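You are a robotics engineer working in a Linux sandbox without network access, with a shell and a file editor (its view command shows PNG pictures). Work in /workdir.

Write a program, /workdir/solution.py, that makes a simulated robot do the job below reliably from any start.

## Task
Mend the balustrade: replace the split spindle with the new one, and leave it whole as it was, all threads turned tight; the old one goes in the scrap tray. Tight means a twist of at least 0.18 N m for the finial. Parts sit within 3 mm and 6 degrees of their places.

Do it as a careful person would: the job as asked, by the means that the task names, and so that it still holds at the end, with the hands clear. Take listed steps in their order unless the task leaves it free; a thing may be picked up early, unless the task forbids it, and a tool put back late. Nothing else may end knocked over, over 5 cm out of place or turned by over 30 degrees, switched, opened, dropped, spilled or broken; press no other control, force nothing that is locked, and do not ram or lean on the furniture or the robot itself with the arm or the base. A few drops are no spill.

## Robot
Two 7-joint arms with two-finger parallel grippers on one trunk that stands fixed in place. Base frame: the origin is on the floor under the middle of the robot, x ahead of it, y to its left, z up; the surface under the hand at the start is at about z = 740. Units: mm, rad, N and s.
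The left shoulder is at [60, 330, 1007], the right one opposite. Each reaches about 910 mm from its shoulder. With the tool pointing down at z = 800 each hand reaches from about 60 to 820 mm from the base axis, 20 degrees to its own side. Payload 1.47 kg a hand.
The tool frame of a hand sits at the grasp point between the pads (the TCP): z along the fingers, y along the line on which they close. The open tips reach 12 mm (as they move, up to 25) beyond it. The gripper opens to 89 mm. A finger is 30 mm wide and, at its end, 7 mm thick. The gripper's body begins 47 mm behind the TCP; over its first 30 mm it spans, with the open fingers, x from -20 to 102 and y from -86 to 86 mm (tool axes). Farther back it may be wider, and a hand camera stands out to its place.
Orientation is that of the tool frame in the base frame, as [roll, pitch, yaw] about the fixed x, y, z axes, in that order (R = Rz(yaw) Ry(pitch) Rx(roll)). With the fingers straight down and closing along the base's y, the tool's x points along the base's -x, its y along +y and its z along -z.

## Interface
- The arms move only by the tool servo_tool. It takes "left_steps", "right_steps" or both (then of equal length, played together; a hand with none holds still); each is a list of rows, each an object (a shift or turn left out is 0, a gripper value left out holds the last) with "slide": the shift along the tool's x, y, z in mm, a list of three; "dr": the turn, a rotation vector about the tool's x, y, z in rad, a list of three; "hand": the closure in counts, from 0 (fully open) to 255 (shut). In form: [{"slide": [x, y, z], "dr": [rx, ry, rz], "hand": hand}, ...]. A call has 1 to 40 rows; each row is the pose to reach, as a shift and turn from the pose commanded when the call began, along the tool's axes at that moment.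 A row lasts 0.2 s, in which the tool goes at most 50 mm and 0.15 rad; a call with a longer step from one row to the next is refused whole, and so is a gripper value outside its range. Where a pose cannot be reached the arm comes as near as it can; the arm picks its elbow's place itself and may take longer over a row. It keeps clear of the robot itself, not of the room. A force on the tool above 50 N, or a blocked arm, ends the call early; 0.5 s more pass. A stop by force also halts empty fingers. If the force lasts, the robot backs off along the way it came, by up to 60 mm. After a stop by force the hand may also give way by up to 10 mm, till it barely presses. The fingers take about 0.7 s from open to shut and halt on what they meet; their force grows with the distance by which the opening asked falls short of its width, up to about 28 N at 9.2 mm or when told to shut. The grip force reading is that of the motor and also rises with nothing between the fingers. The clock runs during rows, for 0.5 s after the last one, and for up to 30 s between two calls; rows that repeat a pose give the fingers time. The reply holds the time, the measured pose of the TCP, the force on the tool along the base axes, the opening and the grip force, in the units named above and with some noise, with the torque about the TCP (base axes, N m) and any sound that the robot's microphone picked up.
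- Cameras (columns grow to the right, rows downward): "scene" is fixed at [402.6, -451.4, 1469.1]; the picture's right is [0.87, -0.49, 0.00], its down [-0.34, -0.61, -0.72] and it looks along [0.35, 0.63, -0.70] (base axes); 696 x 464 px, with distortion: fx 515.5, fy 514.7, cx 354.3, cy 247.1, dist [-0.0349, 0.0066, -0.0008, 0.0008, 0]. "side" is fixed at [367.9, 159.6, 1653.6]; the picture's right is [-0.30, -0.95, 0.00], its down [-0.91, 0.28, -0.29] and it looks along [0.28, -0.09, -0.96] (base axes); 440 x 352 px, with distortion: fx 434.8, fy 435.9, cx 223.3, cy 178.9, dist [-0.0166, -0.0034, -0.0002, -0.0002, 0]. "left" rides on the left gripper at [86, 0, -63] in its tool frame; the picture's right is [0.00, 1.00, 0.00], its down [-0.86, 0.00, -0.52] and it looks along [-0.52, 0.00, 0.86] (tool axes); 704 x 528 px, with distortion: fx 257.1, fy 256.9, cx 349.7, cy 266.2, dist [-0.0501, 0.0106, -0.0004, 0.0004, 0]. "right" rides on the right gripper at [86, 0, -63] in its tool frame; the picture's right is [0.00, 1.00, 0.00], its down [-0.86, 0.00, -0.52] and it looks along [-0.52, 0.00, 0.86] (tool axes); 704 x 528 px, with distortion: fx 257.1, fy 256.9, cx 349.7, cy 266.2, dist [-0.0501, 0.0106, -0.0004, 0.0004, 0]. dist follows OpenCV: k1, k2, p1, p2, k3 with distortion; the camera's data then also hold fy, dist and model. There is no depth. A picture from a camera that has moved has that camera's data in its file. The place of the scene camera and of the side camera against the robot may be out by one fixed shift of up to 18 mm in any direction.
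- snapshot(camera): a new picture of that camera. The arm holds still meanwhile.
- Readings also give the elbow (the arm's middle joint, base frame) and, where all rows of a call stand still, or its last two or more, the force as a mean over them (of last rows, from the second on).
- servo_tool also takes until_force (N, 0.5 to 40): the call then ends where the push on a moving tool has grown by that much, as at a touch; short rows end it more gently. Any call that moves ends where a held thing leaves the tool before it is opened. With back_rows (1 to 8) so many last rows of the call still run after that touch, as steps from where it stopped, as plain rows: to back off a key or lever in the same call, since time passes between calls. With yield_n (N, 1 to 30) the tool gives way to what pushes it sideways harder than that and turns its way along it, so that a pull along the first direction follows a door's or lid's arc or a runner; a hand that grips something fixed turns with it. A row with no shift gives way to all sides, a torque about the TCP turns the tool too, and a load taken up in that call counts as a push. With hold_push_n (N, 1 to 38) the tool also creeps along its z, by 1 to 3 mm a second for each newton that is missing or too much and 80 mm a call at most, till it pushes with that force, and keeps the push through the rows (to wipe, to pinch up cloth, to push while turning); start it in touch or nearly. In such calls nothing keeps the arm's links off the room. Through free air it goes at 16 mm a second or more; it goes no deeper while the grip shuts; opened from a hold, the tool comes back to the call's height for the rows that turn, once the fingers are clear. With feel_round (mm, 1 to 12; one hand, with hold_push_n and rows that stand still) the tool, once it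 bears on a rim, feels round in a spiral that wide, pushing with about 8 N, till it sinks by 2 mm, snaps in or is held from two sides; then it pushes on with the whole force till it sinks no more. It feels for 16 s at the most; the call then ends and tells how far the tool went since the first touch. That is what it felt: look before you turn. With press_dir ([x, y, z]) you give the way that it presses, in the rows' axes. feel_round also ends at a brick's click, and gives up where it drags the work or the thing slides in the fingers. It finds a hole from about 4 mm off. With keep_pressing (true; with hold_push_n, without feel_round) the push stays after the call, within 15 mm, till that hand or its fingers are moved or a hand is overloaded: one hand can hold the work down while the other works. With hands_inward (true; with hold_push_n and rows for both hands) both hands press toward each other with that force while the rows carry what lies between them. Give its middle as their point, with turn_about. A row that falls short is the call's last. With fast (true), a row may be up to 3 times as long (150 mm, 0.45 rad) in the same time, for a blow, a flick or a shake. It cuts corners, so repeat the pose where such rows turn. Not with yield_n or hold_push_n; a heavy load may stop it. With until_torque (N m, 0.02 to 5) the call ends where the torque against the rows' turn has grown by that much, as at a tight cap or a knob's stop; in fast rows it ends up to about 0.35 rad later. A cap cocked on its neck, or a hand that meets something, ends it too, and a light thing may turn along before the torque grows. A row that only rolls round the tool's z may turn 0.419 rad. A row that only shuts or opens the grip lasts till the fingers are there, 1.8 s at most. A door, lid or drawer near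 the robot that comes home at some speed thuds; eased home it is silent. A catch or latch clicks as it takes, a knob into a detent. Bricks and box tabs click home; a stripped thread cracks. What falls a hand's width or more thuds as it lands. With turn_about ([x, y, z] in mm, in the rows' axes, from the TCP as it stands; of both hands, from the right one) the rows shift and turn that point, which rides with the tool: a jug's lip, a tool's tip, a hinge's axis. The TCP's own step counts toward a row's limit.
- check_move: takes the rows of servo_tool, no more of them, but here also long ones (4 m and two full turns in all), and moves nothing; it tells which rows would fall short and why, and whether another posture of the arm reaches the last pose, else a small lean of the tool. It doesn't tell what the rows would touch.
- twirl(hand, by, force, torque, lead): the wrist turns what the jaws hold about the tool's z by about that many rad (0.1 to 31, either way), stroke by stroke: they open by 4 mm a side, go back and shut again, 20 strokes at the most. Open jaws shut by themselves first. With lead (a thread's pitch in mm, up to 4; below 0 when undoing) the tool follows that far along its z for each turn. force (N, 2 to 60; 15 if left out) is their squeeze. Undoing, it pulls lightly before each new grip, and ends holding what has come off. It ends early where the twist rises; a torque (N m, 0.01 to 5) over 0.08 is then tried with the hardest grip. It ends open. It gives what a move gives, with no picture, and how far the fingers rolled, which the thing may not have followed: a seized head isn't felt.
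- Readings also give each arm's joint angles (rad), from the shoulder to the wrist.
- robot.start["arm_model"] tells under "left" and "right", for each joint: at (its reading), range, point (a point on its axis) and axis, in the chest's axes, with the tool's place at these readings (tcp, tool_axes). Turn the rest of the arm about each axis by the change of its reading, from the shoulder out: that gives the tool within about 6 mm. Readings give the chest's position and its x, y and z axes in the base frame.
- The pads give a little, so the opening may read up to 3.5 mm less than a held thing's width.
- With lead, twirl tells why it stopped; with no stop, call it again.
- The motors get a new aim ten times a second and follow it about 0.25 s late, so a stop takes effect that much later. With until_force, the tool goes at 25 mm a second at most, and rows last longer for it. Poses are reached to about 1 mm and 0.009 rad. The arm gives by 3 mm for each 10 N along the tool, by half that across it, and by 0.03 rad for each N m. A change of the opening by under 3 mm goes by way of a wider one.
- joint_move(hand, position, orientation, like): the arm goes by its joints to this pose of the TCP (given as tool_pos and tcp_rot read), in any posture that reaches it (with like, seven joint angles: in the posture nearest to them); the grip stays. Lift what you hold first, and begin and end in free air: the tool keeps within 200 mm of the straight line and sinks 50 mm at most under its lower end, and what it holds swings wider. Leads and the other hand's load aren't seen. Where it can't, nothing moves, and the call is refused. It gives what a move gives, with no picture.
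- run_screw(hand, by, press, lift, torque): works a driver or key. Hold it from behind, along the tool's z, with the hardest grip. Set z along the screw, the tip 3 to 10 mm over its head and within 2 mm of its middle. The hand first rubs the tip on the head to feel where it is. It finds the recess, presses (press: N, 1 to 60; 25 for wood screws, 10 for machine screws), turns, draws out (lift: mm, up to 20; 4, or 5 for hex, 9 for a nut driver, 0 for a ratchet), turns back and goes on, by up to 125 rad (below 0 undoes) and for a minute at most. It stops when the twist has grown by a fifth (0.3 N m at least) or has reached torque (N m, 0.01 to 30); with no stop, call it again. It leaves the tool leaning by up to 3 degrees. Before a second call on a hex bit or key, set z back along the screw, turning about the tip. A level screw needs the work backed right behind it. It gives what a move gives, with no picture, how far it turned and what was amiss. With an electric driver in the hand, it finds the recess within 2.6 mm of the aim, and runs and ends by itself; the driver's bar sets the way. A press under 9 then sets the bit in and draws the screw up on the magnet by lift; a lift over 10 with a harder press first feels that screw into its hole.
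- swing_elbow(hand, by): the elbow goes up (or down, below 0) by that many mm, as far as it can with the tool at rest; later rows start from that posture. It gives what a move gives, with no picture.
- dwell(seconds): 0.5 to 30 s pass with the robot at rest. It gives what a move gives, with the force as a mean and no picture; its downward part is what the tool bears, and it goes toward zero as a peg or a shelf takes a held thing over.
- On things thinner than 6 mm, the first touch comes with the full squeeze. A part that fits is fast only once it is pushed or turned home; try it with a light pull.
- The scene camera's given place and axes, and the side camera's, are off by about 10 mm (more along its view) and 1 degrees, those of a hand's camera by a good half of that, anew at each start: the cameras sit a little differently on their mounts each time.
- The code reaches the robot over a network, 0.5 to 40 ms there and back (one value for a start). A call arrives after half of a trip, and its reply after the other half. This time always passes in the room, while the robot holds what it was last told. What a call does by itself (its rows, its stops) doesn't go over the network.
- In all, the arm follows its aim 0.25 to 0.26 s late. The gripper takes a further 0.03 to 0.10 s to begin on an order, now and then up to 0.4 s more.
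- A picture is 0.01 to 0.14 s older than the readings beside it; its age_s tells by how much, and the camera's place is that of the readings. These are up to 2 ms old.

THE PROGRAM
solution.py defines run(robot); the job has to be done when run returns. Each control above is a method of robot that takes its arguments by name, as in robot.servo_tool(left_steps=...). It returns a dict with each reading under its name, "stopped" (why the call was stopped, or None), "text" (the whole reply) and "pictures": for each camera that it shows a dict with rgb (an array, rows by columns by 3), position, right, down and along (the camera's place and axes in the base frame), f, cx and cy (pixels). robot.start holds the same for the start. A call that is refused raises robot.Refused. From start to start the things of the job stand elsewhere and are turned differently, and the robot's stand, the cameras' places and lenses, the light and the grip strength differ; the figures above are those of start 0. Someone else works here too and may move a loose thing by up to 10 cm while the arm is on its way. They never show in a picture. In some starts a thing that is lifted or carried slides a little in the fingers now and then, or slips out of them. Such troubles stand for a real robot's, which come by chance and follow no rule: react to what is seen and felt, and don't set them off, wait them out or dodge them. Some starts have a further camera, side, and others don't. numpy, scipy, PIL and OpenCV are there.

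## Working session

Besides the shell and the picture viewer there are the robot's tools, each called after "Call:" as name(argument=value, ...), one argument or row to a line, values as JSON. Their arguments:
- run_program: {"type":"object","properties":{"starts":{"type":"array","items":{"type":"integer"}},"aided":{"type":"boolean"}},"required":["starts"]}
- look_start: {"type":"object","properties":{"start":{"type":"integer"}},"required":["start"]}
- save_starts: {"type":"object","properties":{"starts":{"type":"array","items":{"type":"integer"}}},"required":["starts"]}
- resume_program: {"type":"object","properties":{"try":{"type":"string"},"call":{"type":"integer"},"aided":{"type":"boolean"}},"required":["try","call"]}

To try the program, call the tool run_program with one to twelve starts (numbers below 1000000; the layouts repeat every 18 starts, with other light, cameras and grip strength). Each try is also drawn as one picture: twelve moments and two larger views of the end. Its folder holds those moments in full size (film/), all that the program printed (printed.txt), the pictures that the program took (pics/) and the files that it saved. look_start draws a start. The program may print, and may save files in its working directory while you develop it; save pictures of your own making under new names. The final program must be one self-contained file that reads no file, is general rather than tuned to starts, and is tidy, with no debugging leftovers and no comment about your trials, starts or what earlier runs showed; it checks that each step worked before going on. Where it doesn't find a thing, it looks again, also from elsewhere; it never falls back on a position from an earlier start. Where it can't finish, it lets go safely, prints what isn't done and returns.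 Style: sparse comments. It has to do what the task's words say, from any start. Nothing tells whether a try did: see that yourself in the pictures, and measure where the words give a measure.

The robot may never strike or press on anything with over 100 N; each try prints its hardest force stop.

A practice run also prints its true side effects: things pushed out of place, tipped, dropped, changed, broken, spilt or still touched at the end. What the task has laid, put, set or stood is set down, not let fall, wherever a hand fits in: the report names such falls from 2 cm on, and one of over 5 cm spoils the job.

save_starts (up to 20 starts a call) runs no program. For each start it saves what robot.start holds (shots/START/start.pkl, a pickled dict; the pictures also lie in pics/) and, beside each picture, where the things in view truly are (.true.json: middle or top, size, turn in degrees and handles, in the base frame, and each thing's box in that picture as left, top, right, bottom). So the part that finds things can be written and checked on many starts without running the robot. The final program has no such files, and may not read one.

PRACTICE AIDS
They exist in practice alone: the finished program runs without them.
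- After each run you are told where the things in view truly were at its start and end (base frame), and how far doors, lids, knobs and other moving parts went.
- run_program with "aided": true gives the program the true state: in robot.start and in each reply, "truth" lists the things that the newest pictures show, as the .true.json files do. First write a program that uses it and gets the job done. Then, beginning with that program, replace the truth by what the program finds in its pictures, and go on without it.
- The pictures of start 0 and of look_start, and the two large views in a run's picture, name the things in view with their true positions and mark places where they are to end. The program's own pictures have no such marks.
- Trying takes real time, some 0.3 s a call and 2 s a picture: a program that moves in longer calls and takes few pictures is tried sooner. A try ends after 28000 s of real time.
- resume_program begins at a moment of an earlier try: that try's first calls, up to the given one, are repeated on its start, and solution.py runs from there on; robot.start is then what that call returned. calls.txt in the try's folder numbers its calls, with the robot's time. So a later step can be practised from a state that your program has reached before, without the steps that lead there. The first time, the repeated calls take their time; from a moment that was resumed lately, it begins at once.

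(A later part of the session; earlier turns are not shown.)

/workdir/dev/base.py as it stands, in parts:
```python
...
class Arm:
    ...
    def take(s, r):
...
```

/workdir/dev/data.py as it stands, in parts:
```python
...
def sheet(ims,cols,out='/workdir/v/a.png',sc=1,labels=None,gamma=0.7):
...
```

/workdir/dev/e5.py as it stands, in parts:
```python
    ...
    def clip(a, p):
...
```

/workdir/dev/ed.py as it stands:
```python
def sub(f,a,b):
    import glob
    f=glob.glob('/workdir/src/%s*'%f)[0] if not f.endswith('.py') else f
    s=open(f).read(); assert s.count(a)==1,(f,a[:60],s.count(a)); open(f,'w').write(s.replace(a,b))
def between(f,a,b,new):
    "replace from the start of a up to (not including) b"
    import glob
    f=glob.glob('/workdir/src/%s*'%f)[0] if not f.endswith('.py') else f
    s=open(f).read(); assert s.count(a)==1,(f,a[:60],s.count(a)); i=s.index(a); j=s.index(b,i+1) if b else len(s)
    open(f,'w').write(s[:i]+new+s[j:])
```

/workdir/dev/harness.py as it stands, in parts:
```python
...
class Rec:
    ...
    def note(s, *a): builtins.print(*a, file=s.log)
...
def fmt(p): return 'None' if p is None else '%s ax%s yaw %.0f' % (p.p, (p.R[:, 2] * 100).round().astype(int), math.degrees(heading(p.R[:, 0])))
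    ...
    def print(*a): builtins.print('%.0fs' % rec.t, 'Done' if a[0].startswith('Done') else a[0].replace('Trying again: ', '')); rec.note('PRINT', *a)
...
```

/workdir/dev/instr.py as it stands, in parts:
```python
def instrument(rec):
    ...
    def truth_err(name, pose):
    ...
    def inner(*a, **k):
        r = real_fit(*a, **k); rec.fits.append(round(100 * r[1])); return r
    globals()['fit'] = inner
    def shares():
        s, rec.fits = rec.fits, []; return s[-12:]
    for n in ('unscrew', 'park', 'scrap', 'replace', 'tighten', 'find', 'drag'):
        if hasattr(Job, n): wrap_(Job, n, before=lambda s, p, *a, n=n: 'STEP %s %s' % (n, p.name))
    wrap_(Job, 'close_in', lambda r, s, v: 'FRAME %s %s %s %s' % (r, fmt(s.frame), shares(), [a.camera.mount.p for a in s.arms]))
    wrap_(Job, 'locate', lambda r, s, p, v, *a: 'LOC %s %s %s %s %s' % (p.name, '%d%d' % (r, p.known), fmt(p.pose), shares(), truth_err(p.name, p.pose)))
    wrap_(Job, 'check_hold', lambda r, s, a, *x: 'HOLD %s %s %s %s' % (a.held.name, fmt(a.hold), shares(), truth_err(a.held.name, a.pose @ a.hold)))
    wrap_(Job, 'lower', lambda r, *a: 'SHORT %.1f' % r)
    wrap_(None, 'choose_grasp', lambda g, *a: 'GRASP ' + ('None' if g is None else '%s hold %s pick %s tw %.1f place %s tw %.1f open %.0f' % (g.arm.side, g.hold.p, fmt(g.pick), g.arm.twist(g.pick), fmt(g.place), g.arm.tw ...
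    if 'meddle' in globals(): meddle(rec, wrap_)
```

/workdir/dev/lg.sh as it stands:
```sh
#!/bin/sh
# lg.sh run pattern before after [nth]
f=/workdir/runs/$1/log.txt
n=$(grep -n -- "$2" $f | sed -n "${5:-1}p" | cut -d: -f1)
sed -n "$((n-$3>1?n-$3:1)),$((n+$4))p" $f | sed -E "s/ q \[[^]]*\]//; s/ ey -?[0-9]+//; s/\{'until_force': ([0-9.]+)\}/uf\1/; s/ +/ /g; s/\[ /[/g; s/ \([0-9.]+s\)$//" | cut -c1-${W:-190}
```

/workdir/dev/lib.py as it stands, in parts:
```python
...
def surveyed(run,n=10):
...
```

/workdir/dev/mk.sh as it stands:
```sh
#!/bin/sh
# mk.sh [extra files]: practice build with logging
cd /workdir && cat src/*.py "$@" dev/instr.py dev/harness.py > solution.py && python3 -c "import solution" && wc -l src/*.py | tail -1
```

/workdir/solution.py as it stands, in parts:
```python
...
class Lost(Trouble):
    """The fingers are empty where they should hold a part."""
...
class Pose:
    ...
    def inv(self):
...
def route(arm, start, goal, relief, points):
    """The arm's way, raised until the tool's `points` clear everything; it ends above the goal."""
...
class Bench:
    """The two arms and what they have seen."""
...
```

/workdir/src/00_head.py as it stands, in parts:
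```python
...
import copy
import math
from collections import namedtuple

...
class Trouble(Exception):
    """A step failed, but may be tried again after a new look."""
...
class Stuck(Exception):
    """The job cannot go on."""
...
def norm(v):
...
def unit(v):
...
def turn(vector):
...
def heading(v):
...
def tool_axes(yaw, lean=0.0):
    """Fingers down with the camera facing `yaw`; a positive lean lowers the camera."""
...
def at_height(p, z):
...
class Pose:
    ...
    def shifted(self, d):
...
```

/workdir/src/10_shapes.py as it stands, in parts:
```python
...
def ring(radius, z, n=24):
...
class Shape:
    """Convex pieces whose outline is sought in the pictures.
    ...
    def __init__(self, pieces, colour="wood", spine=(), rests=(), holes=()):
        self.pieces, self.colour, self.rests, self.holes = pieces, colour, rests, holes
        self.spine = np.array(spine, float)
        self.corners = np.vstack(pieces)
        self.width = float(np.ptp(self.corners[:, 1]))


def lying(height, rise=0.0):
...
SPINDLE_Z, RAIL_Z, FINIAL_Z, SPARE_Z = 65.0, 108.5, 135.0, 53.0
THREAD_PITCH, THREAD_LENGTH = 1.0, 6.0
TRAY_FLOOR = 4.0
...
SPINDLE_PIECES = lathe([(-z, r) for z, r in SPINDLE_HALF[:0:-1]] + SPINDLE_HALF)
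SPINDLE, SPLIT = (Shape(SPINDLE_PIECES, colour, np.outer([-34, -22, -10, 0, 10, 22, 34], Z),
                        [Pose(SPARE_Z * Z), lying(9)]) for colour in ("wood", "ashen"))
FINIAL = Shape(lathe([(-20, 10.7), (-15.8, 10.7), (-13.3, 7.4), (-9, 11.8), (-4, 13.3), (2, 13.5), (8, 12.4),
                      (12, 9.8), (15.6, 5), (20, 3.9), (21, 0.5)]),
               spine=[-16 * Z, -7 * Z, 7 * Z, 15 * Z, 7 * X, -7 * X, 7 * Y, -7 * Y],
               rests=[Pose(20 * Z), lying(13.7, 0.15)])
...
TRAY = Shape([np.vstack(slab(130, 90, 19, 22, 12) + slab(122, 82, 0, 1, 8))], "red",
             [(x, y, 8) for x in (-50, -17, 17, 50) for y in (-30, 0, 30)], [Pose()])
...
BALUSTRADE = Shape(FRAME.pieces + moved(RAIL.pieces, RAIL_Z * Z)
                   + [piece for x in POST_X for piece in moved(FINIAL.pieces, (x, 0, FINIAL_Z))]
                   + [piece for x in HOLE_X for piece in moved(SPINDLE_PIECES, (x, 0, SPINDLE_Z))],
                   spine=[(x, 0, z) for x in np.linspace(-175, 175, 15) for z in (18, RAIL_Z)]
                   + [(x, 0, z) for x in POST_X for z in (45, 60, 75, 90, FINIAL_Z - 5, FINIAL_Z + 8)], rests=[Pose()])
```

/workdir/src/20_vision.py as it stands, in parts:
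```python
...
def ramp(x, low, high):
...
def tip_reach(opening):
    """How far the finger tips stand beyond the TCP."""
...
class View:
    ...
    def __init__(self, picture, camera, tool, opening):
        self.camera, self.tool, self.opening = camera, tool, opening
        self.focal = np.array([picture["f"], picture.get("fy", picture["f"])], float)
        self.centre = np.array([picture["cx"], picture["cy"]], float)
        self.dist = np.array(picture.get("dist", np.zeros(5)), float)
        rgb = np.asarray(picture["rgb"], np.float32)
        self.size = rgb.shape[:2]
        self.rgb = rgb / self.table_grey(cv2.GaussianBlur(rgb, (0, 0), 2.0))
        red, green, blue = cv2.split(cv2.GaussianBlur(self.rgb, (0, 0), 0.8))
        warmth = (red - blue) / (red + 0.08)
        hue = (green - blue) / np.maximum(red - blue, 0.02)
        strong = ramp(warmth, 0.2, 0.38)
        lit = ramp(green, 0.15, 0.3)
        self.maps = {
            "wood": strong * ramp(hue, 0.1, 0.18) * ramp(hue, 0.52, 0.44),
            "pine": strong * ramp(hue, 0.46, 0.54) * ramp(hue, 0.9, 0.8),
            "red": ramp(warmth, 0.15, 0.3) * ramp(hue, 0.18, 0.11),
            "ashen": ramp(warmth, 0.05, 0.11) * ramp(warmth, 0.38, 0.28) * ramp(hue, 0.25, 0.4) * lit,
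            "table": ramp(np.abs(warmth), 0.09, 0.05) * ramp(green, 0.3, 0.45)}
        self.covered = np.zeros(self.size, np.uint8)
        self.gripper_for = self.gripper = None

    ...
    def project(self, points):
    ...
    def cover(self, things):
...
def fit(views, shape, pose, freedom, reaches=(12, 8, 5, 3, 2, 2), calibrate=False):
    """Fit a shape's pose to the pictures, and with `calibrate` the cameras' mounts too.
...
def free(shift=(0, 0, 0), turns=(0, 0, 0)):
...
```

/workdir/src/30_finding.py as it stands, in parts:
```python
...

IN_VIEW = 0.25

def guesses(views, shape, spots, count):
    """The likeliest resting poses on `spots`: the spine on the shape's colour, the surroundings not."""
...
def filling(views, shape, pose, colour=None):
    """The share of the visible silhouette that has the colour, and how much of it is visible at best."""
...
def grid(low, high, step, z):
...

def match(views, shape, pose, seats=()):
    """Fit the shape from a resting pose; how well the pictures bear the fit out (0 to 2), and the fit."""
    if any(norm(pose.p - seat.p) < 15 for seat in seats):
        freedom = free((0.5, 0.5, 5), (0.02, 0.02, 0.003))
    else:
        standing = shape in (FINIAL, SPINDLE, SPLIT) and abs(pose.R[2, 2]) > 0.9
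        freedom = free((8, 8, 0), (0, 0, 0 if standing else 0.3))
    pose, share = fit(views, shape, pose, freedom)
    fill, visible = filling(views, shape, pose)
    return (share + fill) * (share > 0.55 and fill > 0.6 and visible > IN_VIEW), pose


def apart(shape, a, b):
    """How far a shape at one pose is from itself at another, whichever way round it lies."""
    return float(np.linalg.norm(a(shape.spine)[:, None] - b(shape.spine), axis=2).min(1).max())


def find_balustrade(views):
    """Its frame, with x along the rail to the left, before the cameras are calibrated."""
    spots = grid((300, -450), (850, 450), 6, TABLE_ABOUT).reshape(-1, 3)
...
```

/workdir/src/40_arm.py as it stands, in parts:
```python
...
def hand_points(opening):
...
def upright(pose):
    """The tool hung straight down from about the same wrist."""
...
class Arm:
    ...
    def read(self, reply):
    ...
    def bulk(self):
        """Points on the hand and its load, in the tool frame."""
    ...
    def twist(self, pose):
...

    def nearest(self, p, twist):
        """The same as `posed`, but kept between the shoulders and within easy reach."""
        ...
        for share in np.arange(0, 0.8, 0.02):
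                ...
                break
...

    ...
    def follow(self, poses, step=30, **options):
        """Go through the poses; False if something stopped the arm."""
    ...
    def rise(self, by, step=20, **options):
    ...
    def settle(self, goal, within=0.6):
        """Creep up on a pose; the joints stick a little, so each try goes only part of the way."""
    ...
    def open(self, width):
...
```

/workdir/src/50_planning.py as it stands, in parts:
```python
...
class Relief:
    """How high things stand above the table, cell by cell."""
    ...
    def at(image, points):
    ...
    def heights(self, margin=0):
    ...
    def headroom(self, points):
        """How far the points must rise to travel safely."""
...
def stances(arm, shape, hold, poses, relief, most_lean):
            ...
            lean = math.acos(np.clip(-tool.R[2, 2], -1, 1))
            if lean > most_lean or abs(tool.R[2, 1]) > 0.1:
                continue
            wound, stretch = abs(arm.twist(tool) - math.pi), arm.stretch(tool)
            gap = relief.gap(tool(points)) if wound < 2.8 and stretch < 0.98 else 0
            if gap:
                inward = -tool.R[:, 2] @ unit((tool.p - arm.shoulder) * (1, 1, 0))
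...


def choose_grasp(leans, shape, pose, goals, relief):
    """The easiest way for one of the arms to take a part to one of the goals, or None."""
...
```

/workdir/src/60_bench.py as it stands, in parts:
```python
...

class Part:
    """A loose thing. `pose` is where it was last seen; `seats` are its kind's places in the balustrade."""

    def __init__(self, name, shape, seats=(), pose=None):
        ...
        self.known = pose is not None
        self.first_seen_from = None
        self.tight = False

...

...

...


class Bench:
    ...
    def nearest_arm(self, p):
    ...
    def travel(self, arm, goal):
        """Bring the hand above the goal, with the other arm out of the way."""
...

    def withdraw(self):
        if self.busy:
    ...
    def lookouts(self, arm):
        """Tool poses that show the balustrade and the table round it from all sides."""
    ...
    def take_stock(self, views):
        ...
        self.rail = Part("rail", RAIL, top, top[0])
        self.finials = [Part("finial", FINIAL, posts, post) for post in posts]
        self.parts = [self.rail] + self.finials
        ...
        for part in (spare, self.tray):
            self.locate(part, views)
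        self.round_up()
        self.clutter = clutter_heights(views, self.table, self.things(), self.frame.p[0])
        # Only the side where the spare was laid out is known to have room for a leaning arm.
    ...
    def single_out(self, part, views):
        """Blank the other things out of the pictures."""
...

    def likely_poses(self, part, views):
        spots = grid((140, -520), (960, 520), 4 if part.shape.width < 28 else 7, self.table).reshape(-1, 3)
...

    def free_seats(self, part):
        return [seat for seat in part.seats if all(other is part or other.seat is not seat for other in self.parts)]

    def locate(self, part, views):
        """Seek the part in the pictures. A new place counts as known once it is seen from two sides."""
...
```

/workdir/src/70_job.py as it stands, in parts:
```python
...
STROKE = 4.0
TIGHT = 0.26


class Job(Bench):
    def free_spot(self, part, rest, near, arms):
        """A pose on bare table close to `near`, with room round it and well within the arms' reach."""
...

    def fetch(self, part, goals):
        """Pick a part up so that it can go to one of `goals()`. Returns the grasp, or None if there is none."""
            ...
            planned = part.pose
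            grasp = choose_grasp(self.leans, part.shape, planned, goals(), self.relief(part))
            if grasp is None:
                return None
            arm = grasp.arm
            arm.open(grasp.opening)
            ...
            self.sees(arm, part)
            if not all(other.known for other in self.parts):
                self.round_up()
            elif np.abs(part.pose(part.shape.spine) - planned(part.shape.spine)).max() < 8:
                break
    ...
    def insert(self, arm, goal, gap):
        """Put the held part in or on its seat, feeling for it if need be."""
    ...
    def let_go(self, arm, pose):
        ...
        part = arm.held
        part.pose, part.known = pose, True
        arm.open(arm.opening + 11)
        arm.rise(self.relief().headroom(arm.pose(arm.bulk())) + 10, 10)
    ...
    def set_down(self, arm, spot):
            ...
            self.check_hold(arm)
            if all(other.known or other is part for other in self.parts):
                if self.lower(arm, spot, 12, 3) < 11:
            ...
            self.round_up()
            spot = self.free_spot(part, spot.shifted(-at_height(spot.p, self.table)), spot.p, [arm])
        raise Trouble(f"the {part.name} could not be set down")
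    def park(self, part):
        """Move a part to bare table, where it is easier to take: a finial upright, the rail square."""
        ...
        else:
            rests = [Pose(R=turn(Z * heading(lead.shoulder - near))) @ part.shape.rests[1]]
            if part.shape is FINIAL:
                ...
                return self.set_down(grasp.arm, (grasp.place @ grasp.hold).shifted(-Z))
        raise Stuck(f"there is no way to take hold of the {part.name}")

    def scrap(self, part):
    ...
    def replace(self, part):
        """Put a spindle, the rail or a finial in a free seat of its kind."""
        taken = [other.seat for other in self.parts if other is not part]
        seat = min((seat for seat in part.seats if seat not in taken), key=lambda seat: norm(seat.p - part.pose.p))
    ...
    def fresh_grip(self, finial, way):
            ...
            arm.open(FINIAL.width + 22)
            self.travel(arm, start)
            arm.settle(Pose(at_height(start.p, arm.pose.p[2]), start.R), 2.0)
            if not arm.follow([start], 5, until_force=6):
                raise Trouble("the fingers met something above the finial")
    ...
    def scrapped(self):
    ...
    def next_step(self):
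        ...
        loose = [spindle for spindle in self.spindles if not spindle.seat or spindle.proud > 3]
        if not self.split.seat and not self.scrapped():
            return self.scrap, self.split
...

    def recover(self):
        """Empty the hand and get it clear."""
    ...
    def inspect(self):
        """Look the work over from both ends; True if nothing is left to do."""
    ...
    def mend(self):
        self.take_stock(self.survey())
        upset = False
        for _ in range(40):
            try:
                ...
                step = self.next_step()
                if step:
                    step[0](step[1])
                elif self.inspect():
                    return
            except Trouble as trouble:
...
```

```bash
cd /workdir && dev/lg.sh 015_start8 "held up" 24 -4 | grep -v "settle<"; echo; dev/lg.sh 015_start3 "held up" 24 -4 | grep -v "settle<"; echo; grep -h "^SHORT" runs/015_*/log.txt | awk '{printf "%s ", $2} NR%8==0{print ""}'; grep -h "^HOLD" runs/015_*/log.txt | sed -E 's/ +/ /g; s/\[ /[/g; s/\([0-9.]+s\)//; s/true yaw [-0-9.]+//; s/yaw [-0-9]+//' | awk '{s=$0; match(s,/ERR \[[^]]*\]/); e=substr(s,RSTART+5,RLENGTH-6); split(e,a," "); if (a[1]^2+a[2]^2+a[3]^2>4) print}'
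```

```text
#285 snapshot r look<look<sees<fetch 
LOC finial 11 [468.6 229.3 760.1] ax[0 0 100] yaw 166 [95] ERR [-0.4 -0.7 0.1] true yaw -78.0 tilt 0
#286 448s r follow<fetch<replace uf5 [462.5 215.3 774.3] f [-0.5 -0.5 -0.4] tz -0.01 w 67.4 
#289 451s r shut<grip<fetch<replace [461.2 215.9 771.2] f [0.7 -0.4 -0.2] tz 0.01 w 26.8 
#290 452s r follow<rise<fetch<replace uf12 [462.6 216.9 785.7] f [-0.4 -0.4 0. ] tz 0.01 w 26.8 
#291 457s r follow<travel<insert<replace [597.7 242.8 917.6] f [-1.3 0.2 -0.2] tz 0.01 w 26.8 
#292 snapshot r look<look<check_hold<insert 
HOLD finial [6.6 0.1 19. ] ax[52 0 -85] yaw -180 [100] ERR [-0.2 -1.3 -2.1] true yaw -94.0 tilt 0
#293 459s r follow<lower<insert<replace uf5 [599.4 244.4 905. ] f [0.1 -0.3 0. ] tz 0.03 w 26.8 
#301 467s r follow<rise<lower<insert uf5 [598.2 243.3 892.1] f [0.2 0.2 0.8] tz -0.02 w 26.8 stopped in row 10 (right hand): the force on the tool changed by as much as was asked; the comman
SHORT -1.7
#302 468s r roll<replace {'hold_push_n': 4, 'until_torque': 0.26} [597.2 245.3 890.2] f [-0.4 -0.6 -1.8] tz 0.0 w 27.7 stopped in row 2 (right hand): the torque grew by the amount asked; the

#366 572s r open<fetch<replace [400.1 -259.5 1040.5] f [0. -0.2 0.3] tz 0.03 w 68.1 
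#367 576s l follow<travel<withdraw<travel [399.5 259.6 1040.7] f [0.1 0.3 -1. ] tz 0.03 w 43.1 
#368 576s l unwind<withdraw<travel<fetch [399.8 260.4 1039.9] f [0.4 -0.3 0.1] tz 0.03 w 43.1 
#369 582s r follow<travel<fetch<replace [509.6 39.7 785.6] f [0. -0.3 0.2] tz 0.0 w 68.1 
#370 snapshot r look<look<sees<fetch 
LOC finial 11 [520. 52.3 760.2] ax[0 0 100] yaw 149 [88] ERR [-0. 3.3 0.2] true yaw -77.0 tilt 0
#372 584s r follow<fetch<replace uf5 [509.7 42.4 776. ] f [-0.1 0.8 0.4] tz -0.03 w 68.1 
#376 587s r shut<grip<fetch<replace [510. 43. 773.3] f [0.2 -0.2 -0.2] tz 0.01 w 26.6 
#377 588s r follow<rise<fetch<replace uf12 [510.1 43. 787.2] f [0.2 -0.3 -0.6] tz 0.01 w 26.6 
#378 593s r follow<travel<insert<replace [648.2 16.8 920.3] f [0. -0.1 -1.4] tz 0.0 w 26.6 
#379 snapshot r look<look<check_hold<insert 
HOLD finial [6.3 -0.1 19.4] ax[44 0 -90] yaw 180 [52] ERR [1.5 0.8 -1.4] true yaw -91.0 tilt 1
#380 594s r follow<lower<insert<replace uf5 [646.5 18.2 906.6] f [0.4 -0.9 -1. ] tz -0.01 w 26.6 
#382 597s r follow<rise<lower<insert uf5 [649.3 19.2 894.2] f [3.1 -0.1 0.3] tz -0.03 w 26.6 stopped in row 11 (right hand): the force on the tool changed by as much as was asked; the comman
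SHORT -1.6
#383 598s r roll<replace {'hold_push_n': 4, 'until_torque': 0.26} [648.6 20.4 892.2] f [1.1 0.8 -1.1] tz 0.01 w 27.0 stopped in row 2 (right hand): the torque grew by the amount asked; the c

0.8 0.2 0.2 4.3 0.5 -0.0 -0.2 0.5 
0.6 0.4 0.0 5.5 0.1 0.3 -0.1 0.0 
-0.1 -0.3 1.2 0.6 5.6 0.9 0.2 0.1 
3.1 3.8 -0.2 6.2 0.5 6.1 0.8 0.3 
6.3 4.5 0.4 0.2 0.5 -1.6 1.4 0.1 
0.7 6.1 0.7 0.7 0.3 1.3 0.5 0.4 
0.9 0.4 2.9 0.3 0.3 1.0 0.9 0.9 
-0.3 0.7 6.1 -0.3 -0.6 1.2 -0.3 0.7 
0.6 0.3 6.8 4.6 0.2 -1.7 0.8 HOLD split spindle [1. -0.2 14.7] ax[82 -1 -57]  [71] ERR [1.8 -1.4 -0.2]  tilt 81 
HOLD new spindle [1. -0. 33.3] ax[-2 0 -100]  [51] ERR [1.7 0.5 4.6]  tilt 0 
HOLD new spindle [-0.2 -0.1 15.2] ax[61 0 -79]  [73] ERR [3.2 0.1 -0.5]  tilt 2 
HOLD finial [6.3 -0.1 19.4] ax[44 0 -90]  [52] ERR [1.5 0.8 -1.4]  tilt 1 
HOLD finial [1.3 -0.1 10.6] ax[0 0 -100]  [86] ERR [1.2 0.6 1.6]  tilt 0 
HOLD split spindle [0.9 -0. 15. ] ax[82 -1 -58]  [71] ERR [2.9 -1.7 -0.2]  tilt 81 
HOLD split spindle [-1.1 0.1 12.5] ax[79 0 -61]  [51] ERR [-0.9 -1.2 2.9]  tilt 82 
HOLD finial [6.6 0.1 19. ] ax[52 0 -85]  [100] ERR [-0.2 -1.3 -2.1]  tilt 0 
```

```bash
cd /workdir && cat > dev/t5.py <<'E'
import sys; sys.path.insert(0,'/workdir/dev')
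from lib import *
import re
ims=[];lab=[]
for run,picks in (('015_start3',(0,1,2,3)),('014_start0',(0,1)),('015_start12',(0,1)),('015_start7',(0,1)),('015_start5',(0,1))):
    L,mk,vs,F=surveyed(run)
    lines=open(f'/workdir/runs/{run}/log.txt').read().split('\n')
    ns=[int(lines[i-1].split()[0][1:]) for i,l in enumerate(lines) if l.startswith('LOC split')]
    for k in picks:
        if k>=len(ns): continue
        l=[l for l in L if l['i']==ns[k]][0]; v=mk(l)
        t=[t for t in l['truth'] if t['name']=='split spindle']
        if not t: continue
        u=v.project(np.array([t[0]['centre']]))[0][0].astype(int); x,y=np.clip(u-75,0,(704-150,528-150))
        im=np.clip(v.rgb*130,0,255).astype(np.uint8); m=(np.dstack([v.maps['red'],v.maps['ashen'],v.hidden*0.5])*255).astype(np.uint8)
        ims.append(np.vstack([im[y:y+150,x:x+150],m[y:y+150,x:x+150]])); lab.append('%s:%d'%(run[9:],ns[k]))
sheet(ims,6,sc=1.3,labels=lab,gamma=1)
E
python3 dev/t5.py
```

```text
(no output)
```

View /workdir/v/a.png

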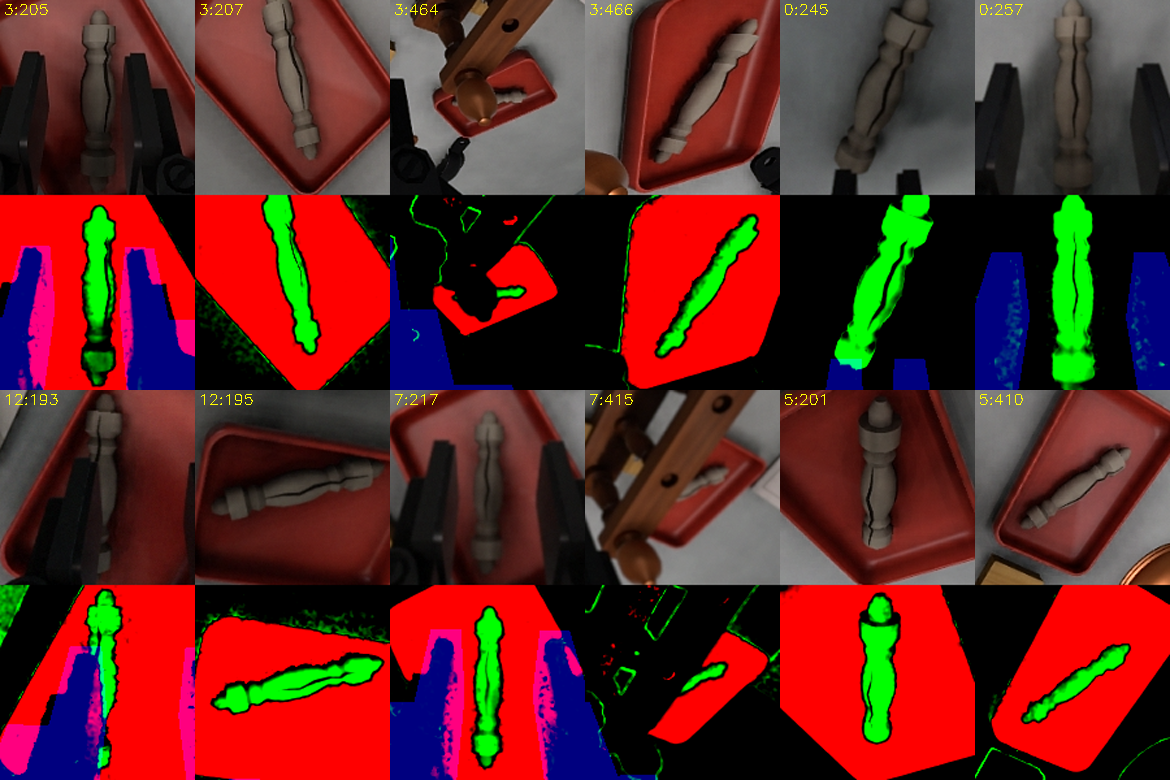

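```bash
cd /workdir && cat >> dev/lib.py <<'E'
def true_pose(t):
    "lying or standing round part / rail from a truth entry"
    c=np.array(t['centre'],float); a=math.radians(t['yaw'])
    if t['name']=='top rail': return Pose(c+(0,0,.5),turn(Z*a))
    if t.get('tilt',0)<45: return Pose(c)
    return Pose(c,turn(Z*(a+math.pi/2))@turn(Y*math.pi/2))
E
cat > dev/t6.py <<'E'
import sys; sys.path.insert(0,'/workdir/dev')
from lib import *
import collections
res=collections.defaultdict(list)
for run in ['014_start0','014_start2','014_start9']+['015_start%d'%k for k in (1,3,4,5,7,8,12,13)]:
    L,mk,vs,F=surveyed(run)
    lines=open(f'/workdir/runs/{run}/log.txt').read().split('\n')
    ns=[int(lines[i-1].split()[0][1:]) for i,l in enumerate(lines) if l.startswith(('LOC split','LOC new')) and lines[i-1][0]=='#'][:8]
    for n in ns:
        l=[l for l in L if l['i']==n][0]
        t=[t for t in l['truth'] or [] if t['name']=='split spindle' and t['tilt']>80]
        if not t: continue
        v=mk(l); v.cover([(BALUSTRADE,F)]); P=true_pose(t[0])
        if filling([v],SPLIT,P)[1]<0.3: continue
        red, green, blue = cv2.split(cv2.GaussianBlur(v.rgb, (0, 0), 0.8))
        warmth = (red - blue) / (red + 0.08); hue = (green - blue) / np.maximum(red - blue, 0.02)
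        a0=v.maps['ashen']; k3=np.ones((3,3),np.uint8); x3=cv2.getStructuringElement(cv2.MORPH_CROSS,(3,3))
        a1=ramp(warmth, 0.05, 0.11) * ramp(warmth, 0.46, 0.36) * ramp(hue, 0.15, 0.25) * ramp(green,0.08,0.18)
        for name,a in dict(old=a0,wide=a1,open=cv2.morphologyEx(a1,cv2.MORPH_OPEN,k3),dil=cv2.dilate(cv2.morphologyEx(a0,cv2.MORPH_OPEN,k3),k3)).items():
            v.maps['ashen']=a; p,s=fit([v],SPLIT,P,free((8,8,0),(0,0,.3))); res[name].append((s,filling([v],SPLIT,p)[0],norm(p.p-P.p),a.mean()))
for k,r in res.items(): r=np.array(r); print(k,len(r),'share',np.percentile(r[:,0],[0,10,50]),'fill',np.percentile(r[:,1],[0,10,50]),'err',np.percentile(r[:,2],[50,90,100]),'area',r[:,3].mean().round(3))
E
python3 dev/t6.py
```

```text
old 54 share [0.24 0.4  0.58] fill [0.31 0.42 0.63] err [0.84 2.56 3.59] area 0.033
wide 54 share [0.38 0.53 0.77] fill [0.55 0.65 0.82] err [0.78 1.99 3.46] area 0.064
open 54 share [0.36 0.53 0.75] fill [0.55 0.64 0.82] err [0.79 2.05 3.47] area 0.051
dil 54 share [0.39 0.5  0.7 ] fill [0.46 0.6  0.77] err [0.83 2.04 3.52] area 0.032
```

```bash
cd /workdir && for n in 1 2 3; do W=170 dev/lg.sh 015_start12 "PRINT Try" 1 16 $n | grep -v "snapshot\|open<\|check_move\|settle<"; echo; done; W=170 dev/lg.sh 015_start13 "PRINT Try" 1 9 | grep -v "snapshot\|open<\|check_move\|settle<"
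```

```text
#84 161s l follow<travel<set_down<unscrew [469.2 232.3 819.5] f [0.4 -0.3 0. ] tz -0.04 w 0.0 
PRINT Trying again: the finial left the fingers.
#86 163s l follow<travel<recover [469.4 232.2 820. ] f [-0.2 0. 0.1] tz -0.01 w 12.8 
STEP find finial
LOC finial 10 [441.9 253.5 753.9] ax[-86 48 15] yaw 151 [0, 0, 59, 91, 49, 0, 30, 28, 48, 0, 52, 0] ERR [0.9 0.5 -0.1] true yaw -117.0 tilt 90
#89 165s l follow<travel<find<round_up [441.3 172.8 843.7] f [-0.2 -0.4 -0.1] tz -0.01 w 12.8 
LOC finial 11 [441.7 253.1 753.9] ax[-89 44 15] yaw 154 [87] ERR [0.7 0.1 -0.1] true yaw -117.0 tilt 90
STEP unscrew finial
#92 169s l follow<travel<withdraw<travel [400.8 259. 1040.3] f [0.2 0.2 0.2] tz -0.02 w 12.8 
#93 170s l unwind<withdraw<travel<fresh_grip [400.6 260.3 1039.8] f [0.4 0.6 0.4] tz -0.01 w 12.8 
#94 176s r follow<travel<fresh_grip<unscrew [609.5 -74.3 935.4] f [-1.1 0.4 0.7] tz 0.01 w 49.6 
#95 178s r follow<fresh_grip<unscrew uf6 [610.7 -75.4 888.9] f [0. 0.1 -0.5] tz -0.03 w 49.6 

#244 408s l follow<travel<insert<replace [609.7 90.9 915.9] f [0. 0.6 0. ] tz -0.02 w 0.1 heard: thud|stopped in row 16 (left hand): the held thing left the tool; the com
PRINT Trying again: the rail left the fingers.
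#246 410s l follow<travel<recover [609.7 90.9 915.9] f [0.1 0.1 0. ] tz -0.04 w 12.8 
STEP find rail
LOC rail 10 [497.6 -37.1 746.7] ax[0 0 100] yaw 94 [0, 0, 92, 92, 85, 69, 68, 66, 66, 40, 62, 28] ERR [7.6 -110.1 0.7] true yaw -86.0 tilt 0
#249 414s l follow<travel<find<round_up [496.8 -36.6 836.1] f [0.3 -0.5 0.2] tz 0.01 w 12.8 
LOC rail 10 [490.4 72.7 746.7] ax[0 0 100] yaw 94 [48, 0, 81, 64, 72, 47, 36, 51, 54, 46, 73, 43] ERR [0.4 -0.3 0.7] true yaw -86.0 tilt 0
#251 417s l follow<travel<find<round_up [491. -8.1 837.5] f [-1. -0.4 1. ] tz 0.03 w 12.8 
LOC rail 00 [490.4 72.7 746.7] ax[0 0 100] yaw 94 [44, 0, 7, 27, 10, 6, 28, 25, 22, 10, 24, 6] ERR [0.4 -0.3 0.7] true yaw -86.0 tilt 0
#253 421s l follow<travel<find<round_up [610.5 92.1 950.4] f [0.3 0.6 -0.2] tz 0.01 w 12.8 
LOC rail 11 [490.8 72.9 746.7] ax[0 0 100] yaw 94 [92, 0, 92, 59, 59, 57, 72, 56, 48, 78, 50, 58] ERR [0.8 -0.1 0.7] true yaw -86.0 tilt 0
STEP find finial

#298 490s r follow<travel<set_down<park [386.8 -80.8 801.7] f [1.1 -0.9 0.4] tz -0.02 w 0.1 stopped in row 33 (right hand): the held thing left the tool; the commanded po
PRINT Trying again: the finial left the fingers.
#300 492s r follow<travel<recover [385.7 -78.4 801.9] f [-0.6 0.2 0.4] tz 0.0 w 12.7 
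STEP find finial
LOC finial 10 [380.4 -16.4 753.9] ax[69 -71 15] yaw -46 [0, 0, 76, 41, 37, 44, 29, 0, 22, 10, 5, 12] ERR [9.4 -4.4 -0.1] true yaw -117.0 tilt 90
#303 494s r follow<travel<find<round_up [380.1 -15.6 843.4] f [-0.4 -0.1 -0.1] tz -0.03 w 12.7 
LOC finial 10 [371.6 -12.7 753.9] ax[-89 44 15] yaw 154 [0, 0, 45, 86, 66, 23, 25, 27, 27, 20, 41, 32] ERR [0.6 -0.7 -0.1] true yaw -117.0 tilt 90
#305 497s r follow<travel<find<round_up [371.1 -14.2 844. ] f [0.1 -0.9 -0.6] tz -0.03 w 12.7 
LOC finial 11 [371.4 -12.3 753.9] ax[-84 52 15] yaw 148 [87] ERR [0.4 -0.3 -0.1] true yaw -117.0 tilt 90
STEP replace finial
GRASP None
STEP park finial
GRASP None

#226 399s r follow<rise<fetch<replace uf12 [370.1 88.3 786.4] f [0. 0.2 0.1] tz 0.0 w 0.0 stopped in row 9 (right hand): the held thing left the tool; the commanded pose 
PRINT Trying again: the rail left the fingers.
#228 401s r follow<travel<recover [370. 88.3 787.8] f [-0.1 -1.2 -0.4] tz -0.02 w 13.1 
STEP find rail
LOC rail 11 [370.1 88.3 746.9] ax[0 0 100] yaw 90 [95, 0, 95, 16, 69, 96, 88, 17, 75, 16, 94, 57] ERR [0.1 -0.7 0.9] true yaw -90.0 tilt 0
STEP replace rail
```

```bash
cd /workdir && python3 - <<'E'
import sys; sys.path.insert(0,'dev')
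from ed import *
sub('20','''        lit = ramp(green, 0.15, 0.3)
''','''        ashen = ramp(warmth, 0.05, 0.11) * ramp(warmth, 0.46, 0.36) * ramp(hue, 0.15, 0.25) * ramp(green, 0.08, 0.18)
''')
sub('20','''            "ashen": ramp(warmth, 0.05, 0.11) * ramp(warmth, 0.38, 0.28) * ramp(hue, 0.25, 0.4) * lit,''','''            "ashen": cv2.morphologyEx(ashen, cv2.MORPH_OPEN, np.ones((3, 3), np.uint8)),''')
sub('20','''            "pine": strong * ramp(hue, 0.46, 0.54) * ramp(hue, 0.9, 0.8),
''','')
sub('10','''SPINDLE, SPLIT = (Shape(SPINDLE_PIECES, colour, np.outer([-34, -22, -10, 0, 10, 22, 34], Z),
                        [Pose(SPARE_Z * Z), lying(9)]) for colour in ("wood", "ashen"))''','''SPINDLE = Shape(SPINDLE_PIECES, "wood", np.outer([-34, -22, -10, 0, 10, 22, 34], Z), [lying(9), Pose(SPARE_Z * Z)])
SPLIT = Shape(SPINDLE_PIECES, "ashen", SPINDLE.spine, [lying(9)])''')
sub('10','''        self.width = float(np.ptp(self.corners[:, 1]))
''','''        self.width = float(np.ptp(self.corners[:, 1]))
        self.length = float(np.ptp(self.corners, axis=0).max())
''')
between('30','def match(','def apart','''def match(views, shape, pose, seats=()):
    """Fit the shape from a resting pose; how well the pictures bear the fit out (0 to 2), and the fit."""
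    def attempt(start, freedom, doubt=0.0):
        found, share = fit(views, shape, start, freedom)
        fill, visible = filling(views, shape, found)
        return (share + fill - doubt) * (share > 0.52 + doubt and fill > FILLED and visible > IN_VIEW), found

    if any(norm(pose.p - seat.p) < 15 for seat in seats):
        return attempt(pose, free((0.5, 0.5, 5), (0.02, 0.02, 0.003)))
    if shape in (FINIAL, SPINDLE) and abs(pose.R[2, 2]) > 0.9:
        return attempt(pose, free((8, 8, 0)))
    level = attempt(pose, free((8, 8, 0), (0, 0, 0.3)))
    if shape in (TRAY, FINIAL) or level[0] > 1.75:
        return level
    propped = attempt(level[1], free((8, 8, 8), (0.15, 0.15, 0.15)), 0.15)
    return propped if propped[0] > level[0] and -3 < propped[1].p[2] - pose.p[2] < 30 else level


''')
sub('30','IN_VIEW = 0.25','IN_VIEW, FILLED = 0.25, 0.5')
sub('60','''        self.first_seen_from = None
        self.tight = False''','''        self.glimpse = None
        self.missing = self.tight = False''')
sub('60','''    """A loose thing. `pose` is where it was last seen; `seats` are its kind's places in the balustrade."""''','''    """A loose thing, and the `seats` in the balustrade that it may take.

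    `pose` is where it was last, `known` whether that still holds, and `glimpse` a new place seen only once.
    """''')
sub('60','class Part:','Glimpse = namedtuple("Glimpse", "pose eye")\n\n\nclass Part:')
sub('60','Part("finial", FINIAL, posts, post)','Part("finial", FINIAL, [post], post)')
sub('60','''            self.locate(part, views)
        self.round_up()
''','''            if not self.locate(part, views):
                self.find(part)
''')
between('60','    def likely_poses','    def free_seats','''    def likely_poses(self, part, views, near=None):
        spots = grid((140, -520), (960, 520), 4 if part.shape.width < 28 else 7, self.table).reshape(-1, 3)
        if near:
            spots = spots[np.linalg.norm((spots - near.p)[:, :2], axis=1) < 0.5 * part.shape.length]
        height = Relief.at(self.relief(part).heights(), spots)
        spots[:, 2] += np.where(height <= TRAY_FLOOR + 1, height, 0)
        return self.free_seats(part) + guesses(views, part.shape, spots[height < 45], 5 if near else 10)

''')
between('60','    def locate(self',None,'''    def shows(self, part, views, least=IN_VIEW):
        """Whether the part's last place has its colour; None if too little of that place is in view."""
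        fill, visible = filling(self.single_out(part, views), part.shape, part.pose)
        return bool(fill > FILLED) if visible > least else None

    def locate(self, part, views):
        """Seek the part in the pictures. A new place counts only once it is seen from two sides."""
        shown = self.shows(part, views, IN_VIEW + 0.05) if part.known else False
        if shown is None:
            return False
        self.single_out(part, views)
        glimpse, part.glimpse, part.known = part.glimpse, None, shown
        expected = [pose for pose in (part.pose, glimpse and glimpse.pose) if pose]
        score, pose = max((match(views, part.shape, start, part.seats) for start in expected),
                          key=lambda found: found[0], default=(0.0, None))
        for guess in self.likely_poses(part, views, pose if score or shown else None):
            other_score, other = match(views, part.shape, guess, part.seats)
            if other_score > max(score + 0.03, 1.35):
                score, pose = other_score, other
        if not score:
            return False
        eye = unit(views[-1].pose.p - pose.p)
        if glimpse and norm(eye - glimpse.eye) < 0.25:
            expected.pop()
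        if len(views) > 1 or any(apart(part.shape, pose, before) < 9 for before in expected):
            part.pose, part.known, part.missing = pose, True, False
        else:
            part.glimpse, part.known = Glimpse(pose, eye), False
        return part.known

    def look(self, arm, *but):
        """A picture; things that it shows to have left their places are no longer known."""
        view = arm.look()
        for part in self.parts:
            if part.known and part not in but and not (part is self.split and part.seat):
                part.known = self.shows(part, [view], 0.5) is not False
        return view

    def sees(self, arm, part):
        return self.locate(part, [self.look(arm, part)])

    def vantage(self, arm, part, pose, eyes):
        """The nearby place for the hand that shows the part at a pose best, from another side than the `eyes`."""
        relief, points, view = self.relief(), arm.bulk(), copy.copy(arm.view)

        def worth(stand):
            view.tool = stand
            visible = filling(self.single_out(part, [view]), part.shape, pose)[1]
            new = min(norm(unit(view.pose.p - pose.p) - unit(eye - pose.p)) for eye in eyes)
            effort = norm(stand.p - arm.pose.p) / 2000 + abs(arm.twist(stand) - arm.twist(arm.pose)) / 40
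            return min(visible, 0.9) + 2 * min(new, 0.35) - effort

        stands = [arm.nearest(pose.p + (x, y, 80 + 0.3 * part.shape.length), twist)
                  for x in (0, -80) for y in (-80, 0, 80) for twist in (1.8, math.pi, 4.5)]
        return max((stand.shifted(relief.headroom(stand(points)) * Z) for stand in stands), key=worth)

    def find(self, part):
        """Look for a part where it should be and, if it is not there, from higher up and from all round."""
        arm = self.busy or self.arms[0]
        above = at_height(upright(arm.pose).p, self.table + 210)
        stands = [(arm, arm.nearest(above, twist)) for twist in (math.pi, 1.2, 5.0)]
        for other in sorted(self.arms, key=lambda other: other is not arm):
            beyond = other.nearest(self.frame((200 * other.sign, 0, 230)), 2.2)
            stands += [(other, stand) for stand in self.lookouts(other) + [beyond, other.rest]]
        eyes = []
        for _ in range(40):
            if self.sees(arm, part) or (part.known and len(eyes) > 1 and self.shows(part, [arm.view])):
                return
            eyes.append(arm.view.pose.p)
            part.known &= len(eyes) < 4
            if part.glimpse:
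                stand = self.vantage(arm, part, part.glimpse.pose, eyes[-1:])
            elif part.known:
                stand = self.vantage(arm, part, part.pose, eyes)
            elif stands:
                arm, stand = stands.pop(0)
            else:
                break
            self.travel(arm, stand)
        part.missing = True
        raise Trouble(f"the {part.name} was not found")

    def round_up(self):
        """Find whatever has gone astray; True if anything had."""
        astray = False
        for part in self.parts * 2:
            if not part.known and not part.missing and all(arm.held is not part for arm in self.arms):
                self.find(part)
                astray = True
        return astray


''')
sub('70','''    def fetch(self, part, goals):''','''    def fetch(self, part, goals, leans=None):''')
sub('70','choose_grasp(self.leans, part.shape','choose_grasp(leans or self.leans, part.shape')
sub('70','''            if not all(other.known for other in self.parts):
                self.round_up()
            elif np.abs(''','''            if not self.round_up() and np.abs(''')
sub('70','''            if all(other.known or other is part for other in self.parts):''','''            if not self.round_up():''')
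sub('70','''            self.round_up()
            spot = self.free_spot(part, spot''','''            spot = self.free_spot(part, spot''')
sub('70','''        part.pose, part.known = pose, True
''','''        part.pose, part.known, part.glimpse = pose, True, None
''')
sub('70','@ part.shape.rests[1]]','@ part.shape.rests[part.shape is FINIAL]]')
sub('70','''        raise Stuck(f"there is no way to take hold of the {part.name}")
''','''        return self.drag(part)

    def drag(self, part):
        """Press on a part that cannot be gripped and draw it toward open table."""
        relief, points = self.relief(part), hand_points(0)
        room, spine, options = relief.room(), part.pose(part.shape.spine), []
        corners = part.pose(part.shape.corners)
        top = corners[np.linalg.norm((corners - part.pose.p)[:, :2], axis=1) < 22, 2].max() + tip_reach(0)
        for arm, way, back, ahead in itertools.product(self.arms, ring(1, 0), (0, math.pi), (-9, -4, 1, 5, 9, 12)):
            start = Pose(at_height(part.pose.p + ahead * way, top), tool_axes(heading(way) + back))
            end = start.shifted(2.2 * (15 - ahead) * way)
            if arm.at_ease(start) and relief.gap(start(points)) and relief.gap(end(points)):
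                gain = Relief.at(room, spine + (15 - ahead) * way)
                options.append((gain.min() + gain.mean() - 5 * arm.stretch(start), arm, start, end))
        if not options:
            raise Stuck(f"there is no way to take hold of the {part.name}")
        _, arm, start, end = max(options, key=lambda option: option[0])
        arm.open(0)
        self.hover(arm, start)
        if arm.follow([start.shifted(8 * Z)], 5, until_force=4):
            arm.settle(start.shifted(8 * Z), 1.0)
            arm.rise(-14, 1.5, until_force=2)
        arm.follow([arm.pose.shifted(end.p - start.p)], 3, hold_push_n=3)
        arm.rise(40)
        part.pose = part.pose.shifted((end.p - start.p) / 2)
        self.find(part)
''')
sub('60','''    def withdraw(self):''','''    def hover(self, arm, goal):
        self.travel(arm, goal)
        arm.settle(Pose(at_height(goal.p, arm.pose.p[2]), goal.R), 1.5)

    def withdraw(self):''')
sub('70','''            self.travel(arm, start)
            arm.settle(Pose(at_height(start.p, arm.pose.p[2]), start.R), 2.0)
''','''            self.hover(arm, start)
''')
sub('00','import math\n','import itertools\nimport math\n')
sub('40','''    def nearest(self''','''    def at_ease(self, pose):
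        return abs(self.twist(pose) - math.pi) < 2.8 and self.stretch(pose) < 0.98

    def nearest(self''')
sub('50','''            if lean > most_lean or abs(tool.R[2, 1]) > 0.1:
                continue
            wound, stretch = abs(arm.twist(tool) - math.pi), arm.stretch(tool)
            gap = relief.gap(tool(points)) if wound < 2.8 and stretch < 0.98 else 0
''','''            if lean > most_lean or abs(tool.R[2, 1]) > 0.13 or not arm.at_ease(tool):
                continue
            wound, stretch, gap = abs(arm.twist(tool) - math.pi), arm.stretch(tool), relief.gap(tool(points))
''')
between('70','''        taken = [other.seat for other in self.parts if other is not part]''','''        if grasp is None:
            return self.park(part)
        self.insert''','''        seat, leans = min(self.free_seats(part), key=lambda seat: norm(seat.p - part.pose.p)), None
        if part is self.rail:
            seat = Pose(seat.p, seat.R * np.where(np.diag(seat.R.T @ part.pose.R) < 0, -1, 1))
            seat.R[:, 1] = np.cross(seat.R[:, 2], seat.R[:, 0])
        if part.shape is FINIAL:
            seat, leans = seat.shifted(THREAD_LENGTH * Z), {self.nearest_arm(seat.p): 0.05}
        grasp = self.fetch(part, lambda: [seat], leans)
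''')
sub('70','''                if step:
                    step[0](step[1])
                elif self.inspect():
                    return''','''                if step and step.part.missing:
                    searches += 1
                    if searches > 2:
                        raise Stuck(f"the {step.part.name} is nowhere to be seen")
                    self.find(step.part)
                elif step:
                    step.action(step.part)
                elif self.inspect():
                    return''')
sub('70','''        upset = False
        for _ in range(40):''','''        upset, searches = False, 0
        for _ in range(40):''')
between('70','        if not self.split.seat and not self.scrapped():','    def recover','''        if self.split.known and not self.split.seat and not self.scrapped():
            return Step(self.scrap, self.split)
        if self.rail.seat and (loose or self.rail.proud > 3):
            fitted = [finial for finial in self.finials if finial.seat]
            return Step(self.unscrew, fitted[-1]) if fitted else Step(self.park, self.rail)
        if self.split.seat:
            return Step(self.scrap, self.split)
        if loose or not self.rail.seat:
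            return Step(self.replace, (loose + [self.rail])[0])
        for finial in sorted(self.finials[::-1], key=lambda finial: finial.missing):
            if not (finial.seat and finial.tight):
                return Step(self.tighten if finial.seat else self.replace, finial)
        return None if self.scrapped() else Step(self.scrap, self.split)

''')
sub('70','TIGHT = 0.26\n','TIGHT = 0.26\nStep = namedtuple("Step", "action part")\n')
sub('dev/instr.py',"fmt(p.pose), shares(), truth_err(p.name, p.pose))","fmt(p.glimpse.pose if p.glimpse else p.pose), shares(), truth_err(p.name, p.glimpse.pose if p.glimpse else p.pose))")
sub('dev/instr.py',"'%d%d' % (r, p.known)","'OK' if r else 'glimpse' if p.glimpse else 'unsure' if p.known else 'no'")
sub('dev/instr.py',"return s[-12:]","return s[:2] + sorted(s[2:])[::-1][:2]")
E
sed -n '/^def instrument/,$p' dev/instr.py | tail -3 | cut -c1-80; grep -n "rise<fetch\|rise<unscrew" runs/015_start7/log.txt | cut -c1-90
```

```text
    wrap_(Job, 'lower', lambda r, *a: 'SHORT %.1f' % r)
    wrap_(None, 'choose_grasp', lambda g, *a: 'GRASP ' + ('None' if g is None el
    if 'meddle' in globals(): meddle(rec, wrap_)
90:#86 158s l follow<rise<unscrew {'until_force': 6} [610.3 255.6 897.2] f [-0.4  0.6 -0.6
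153:#144 259s r follow<rise<unscrew {'until_force': 6} [610.4 -74.2 897.3] f [ 0.1  0.  -1
179:#164 289s l follow<rise<fetch<park {'until_force': 12} [609.5  90.6 896.6] f [-0.4  0.
222:#201 326s r follow<rise<fetch<scrap {'until_force': 12} [601.6  34.7 830.1] f [-0.3 -0
258:#227 362s r follow<rise<fetch<replace {'until_force': 12} [ 570.5 -170.6  830.7] f [0.
287:#249 389s r follow<rise<fetch<replace {'until_force': 12} [369.6  91.2 794.7] f [-0.4 
319:#273 431s l follow<rise<fetch<replace {'until_force': 12} [468.7 230.1 785.4] f [ 0.  
402:#347 565s r follow<rise<fetch<replace {'until_force': 12} [469.5 -50.5 784.7] f [ 0.  
```

```bash
cd /workdir && cat > dev/m1.py <<'E'

def meddle(rec, wrap_):
    rng = np.random.default_rng(int(abs(rec.start['left_tool_pos'][0] * 1000 + rec.start['right_tool_pos'][1] * 10)) + SEED)
    real, count = Bench.travel, {}
    def travel(self, arm, goal):
        part = arm.held
        if part and count.get(id(part), 0) < 2 and sum(count.values()) < MOST and rng.random() < CHANCE:
            path = route(arm, arm.pose, goal, self.relief(), arm.bulk())
            off = np.array([np.linalg.norm(np.maximum(np.abs(self.frame.inv((p @ arm.hold).p))[:2] - (190, 0), 0)) for p in path])
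            fair = np.flatnonzero(off > NEAR)
            if len(fair):
                k = fair[off[fair].argmin()] if rng.random() < 0.6 else rng.choice(fair)
                count[id(part)] = count.get(id(part), 0) + 1
                arm.follow(path[:k + 1]); rec.note('DROP', part.name, fmt(arm.pose @ arm.hold))
                arm.open(arm.opening + 14)
                raise Lost('DROP ' + part.name)
        return real(self, arm, goal)
    Bench.travel = travel
SEED, CHANCE, MOST, NEAR = 0, 0.55, 6, 36
E
sed -i "s/def print(\*a): builtins.print(\(.*\)); rec.note('PRINT', \*a)/def print(*a):\n        if 'DROP' not in a[0]: builtins.print(\1)\n        rec.note('PRINT', *a)/" dev/harness.py
sh dev/mk.sh dev/m1.py; python3 -m pyflakes solution.py 2>&1 | head
```

```text
 1436 total
python3.13: No module named pyflakes
```

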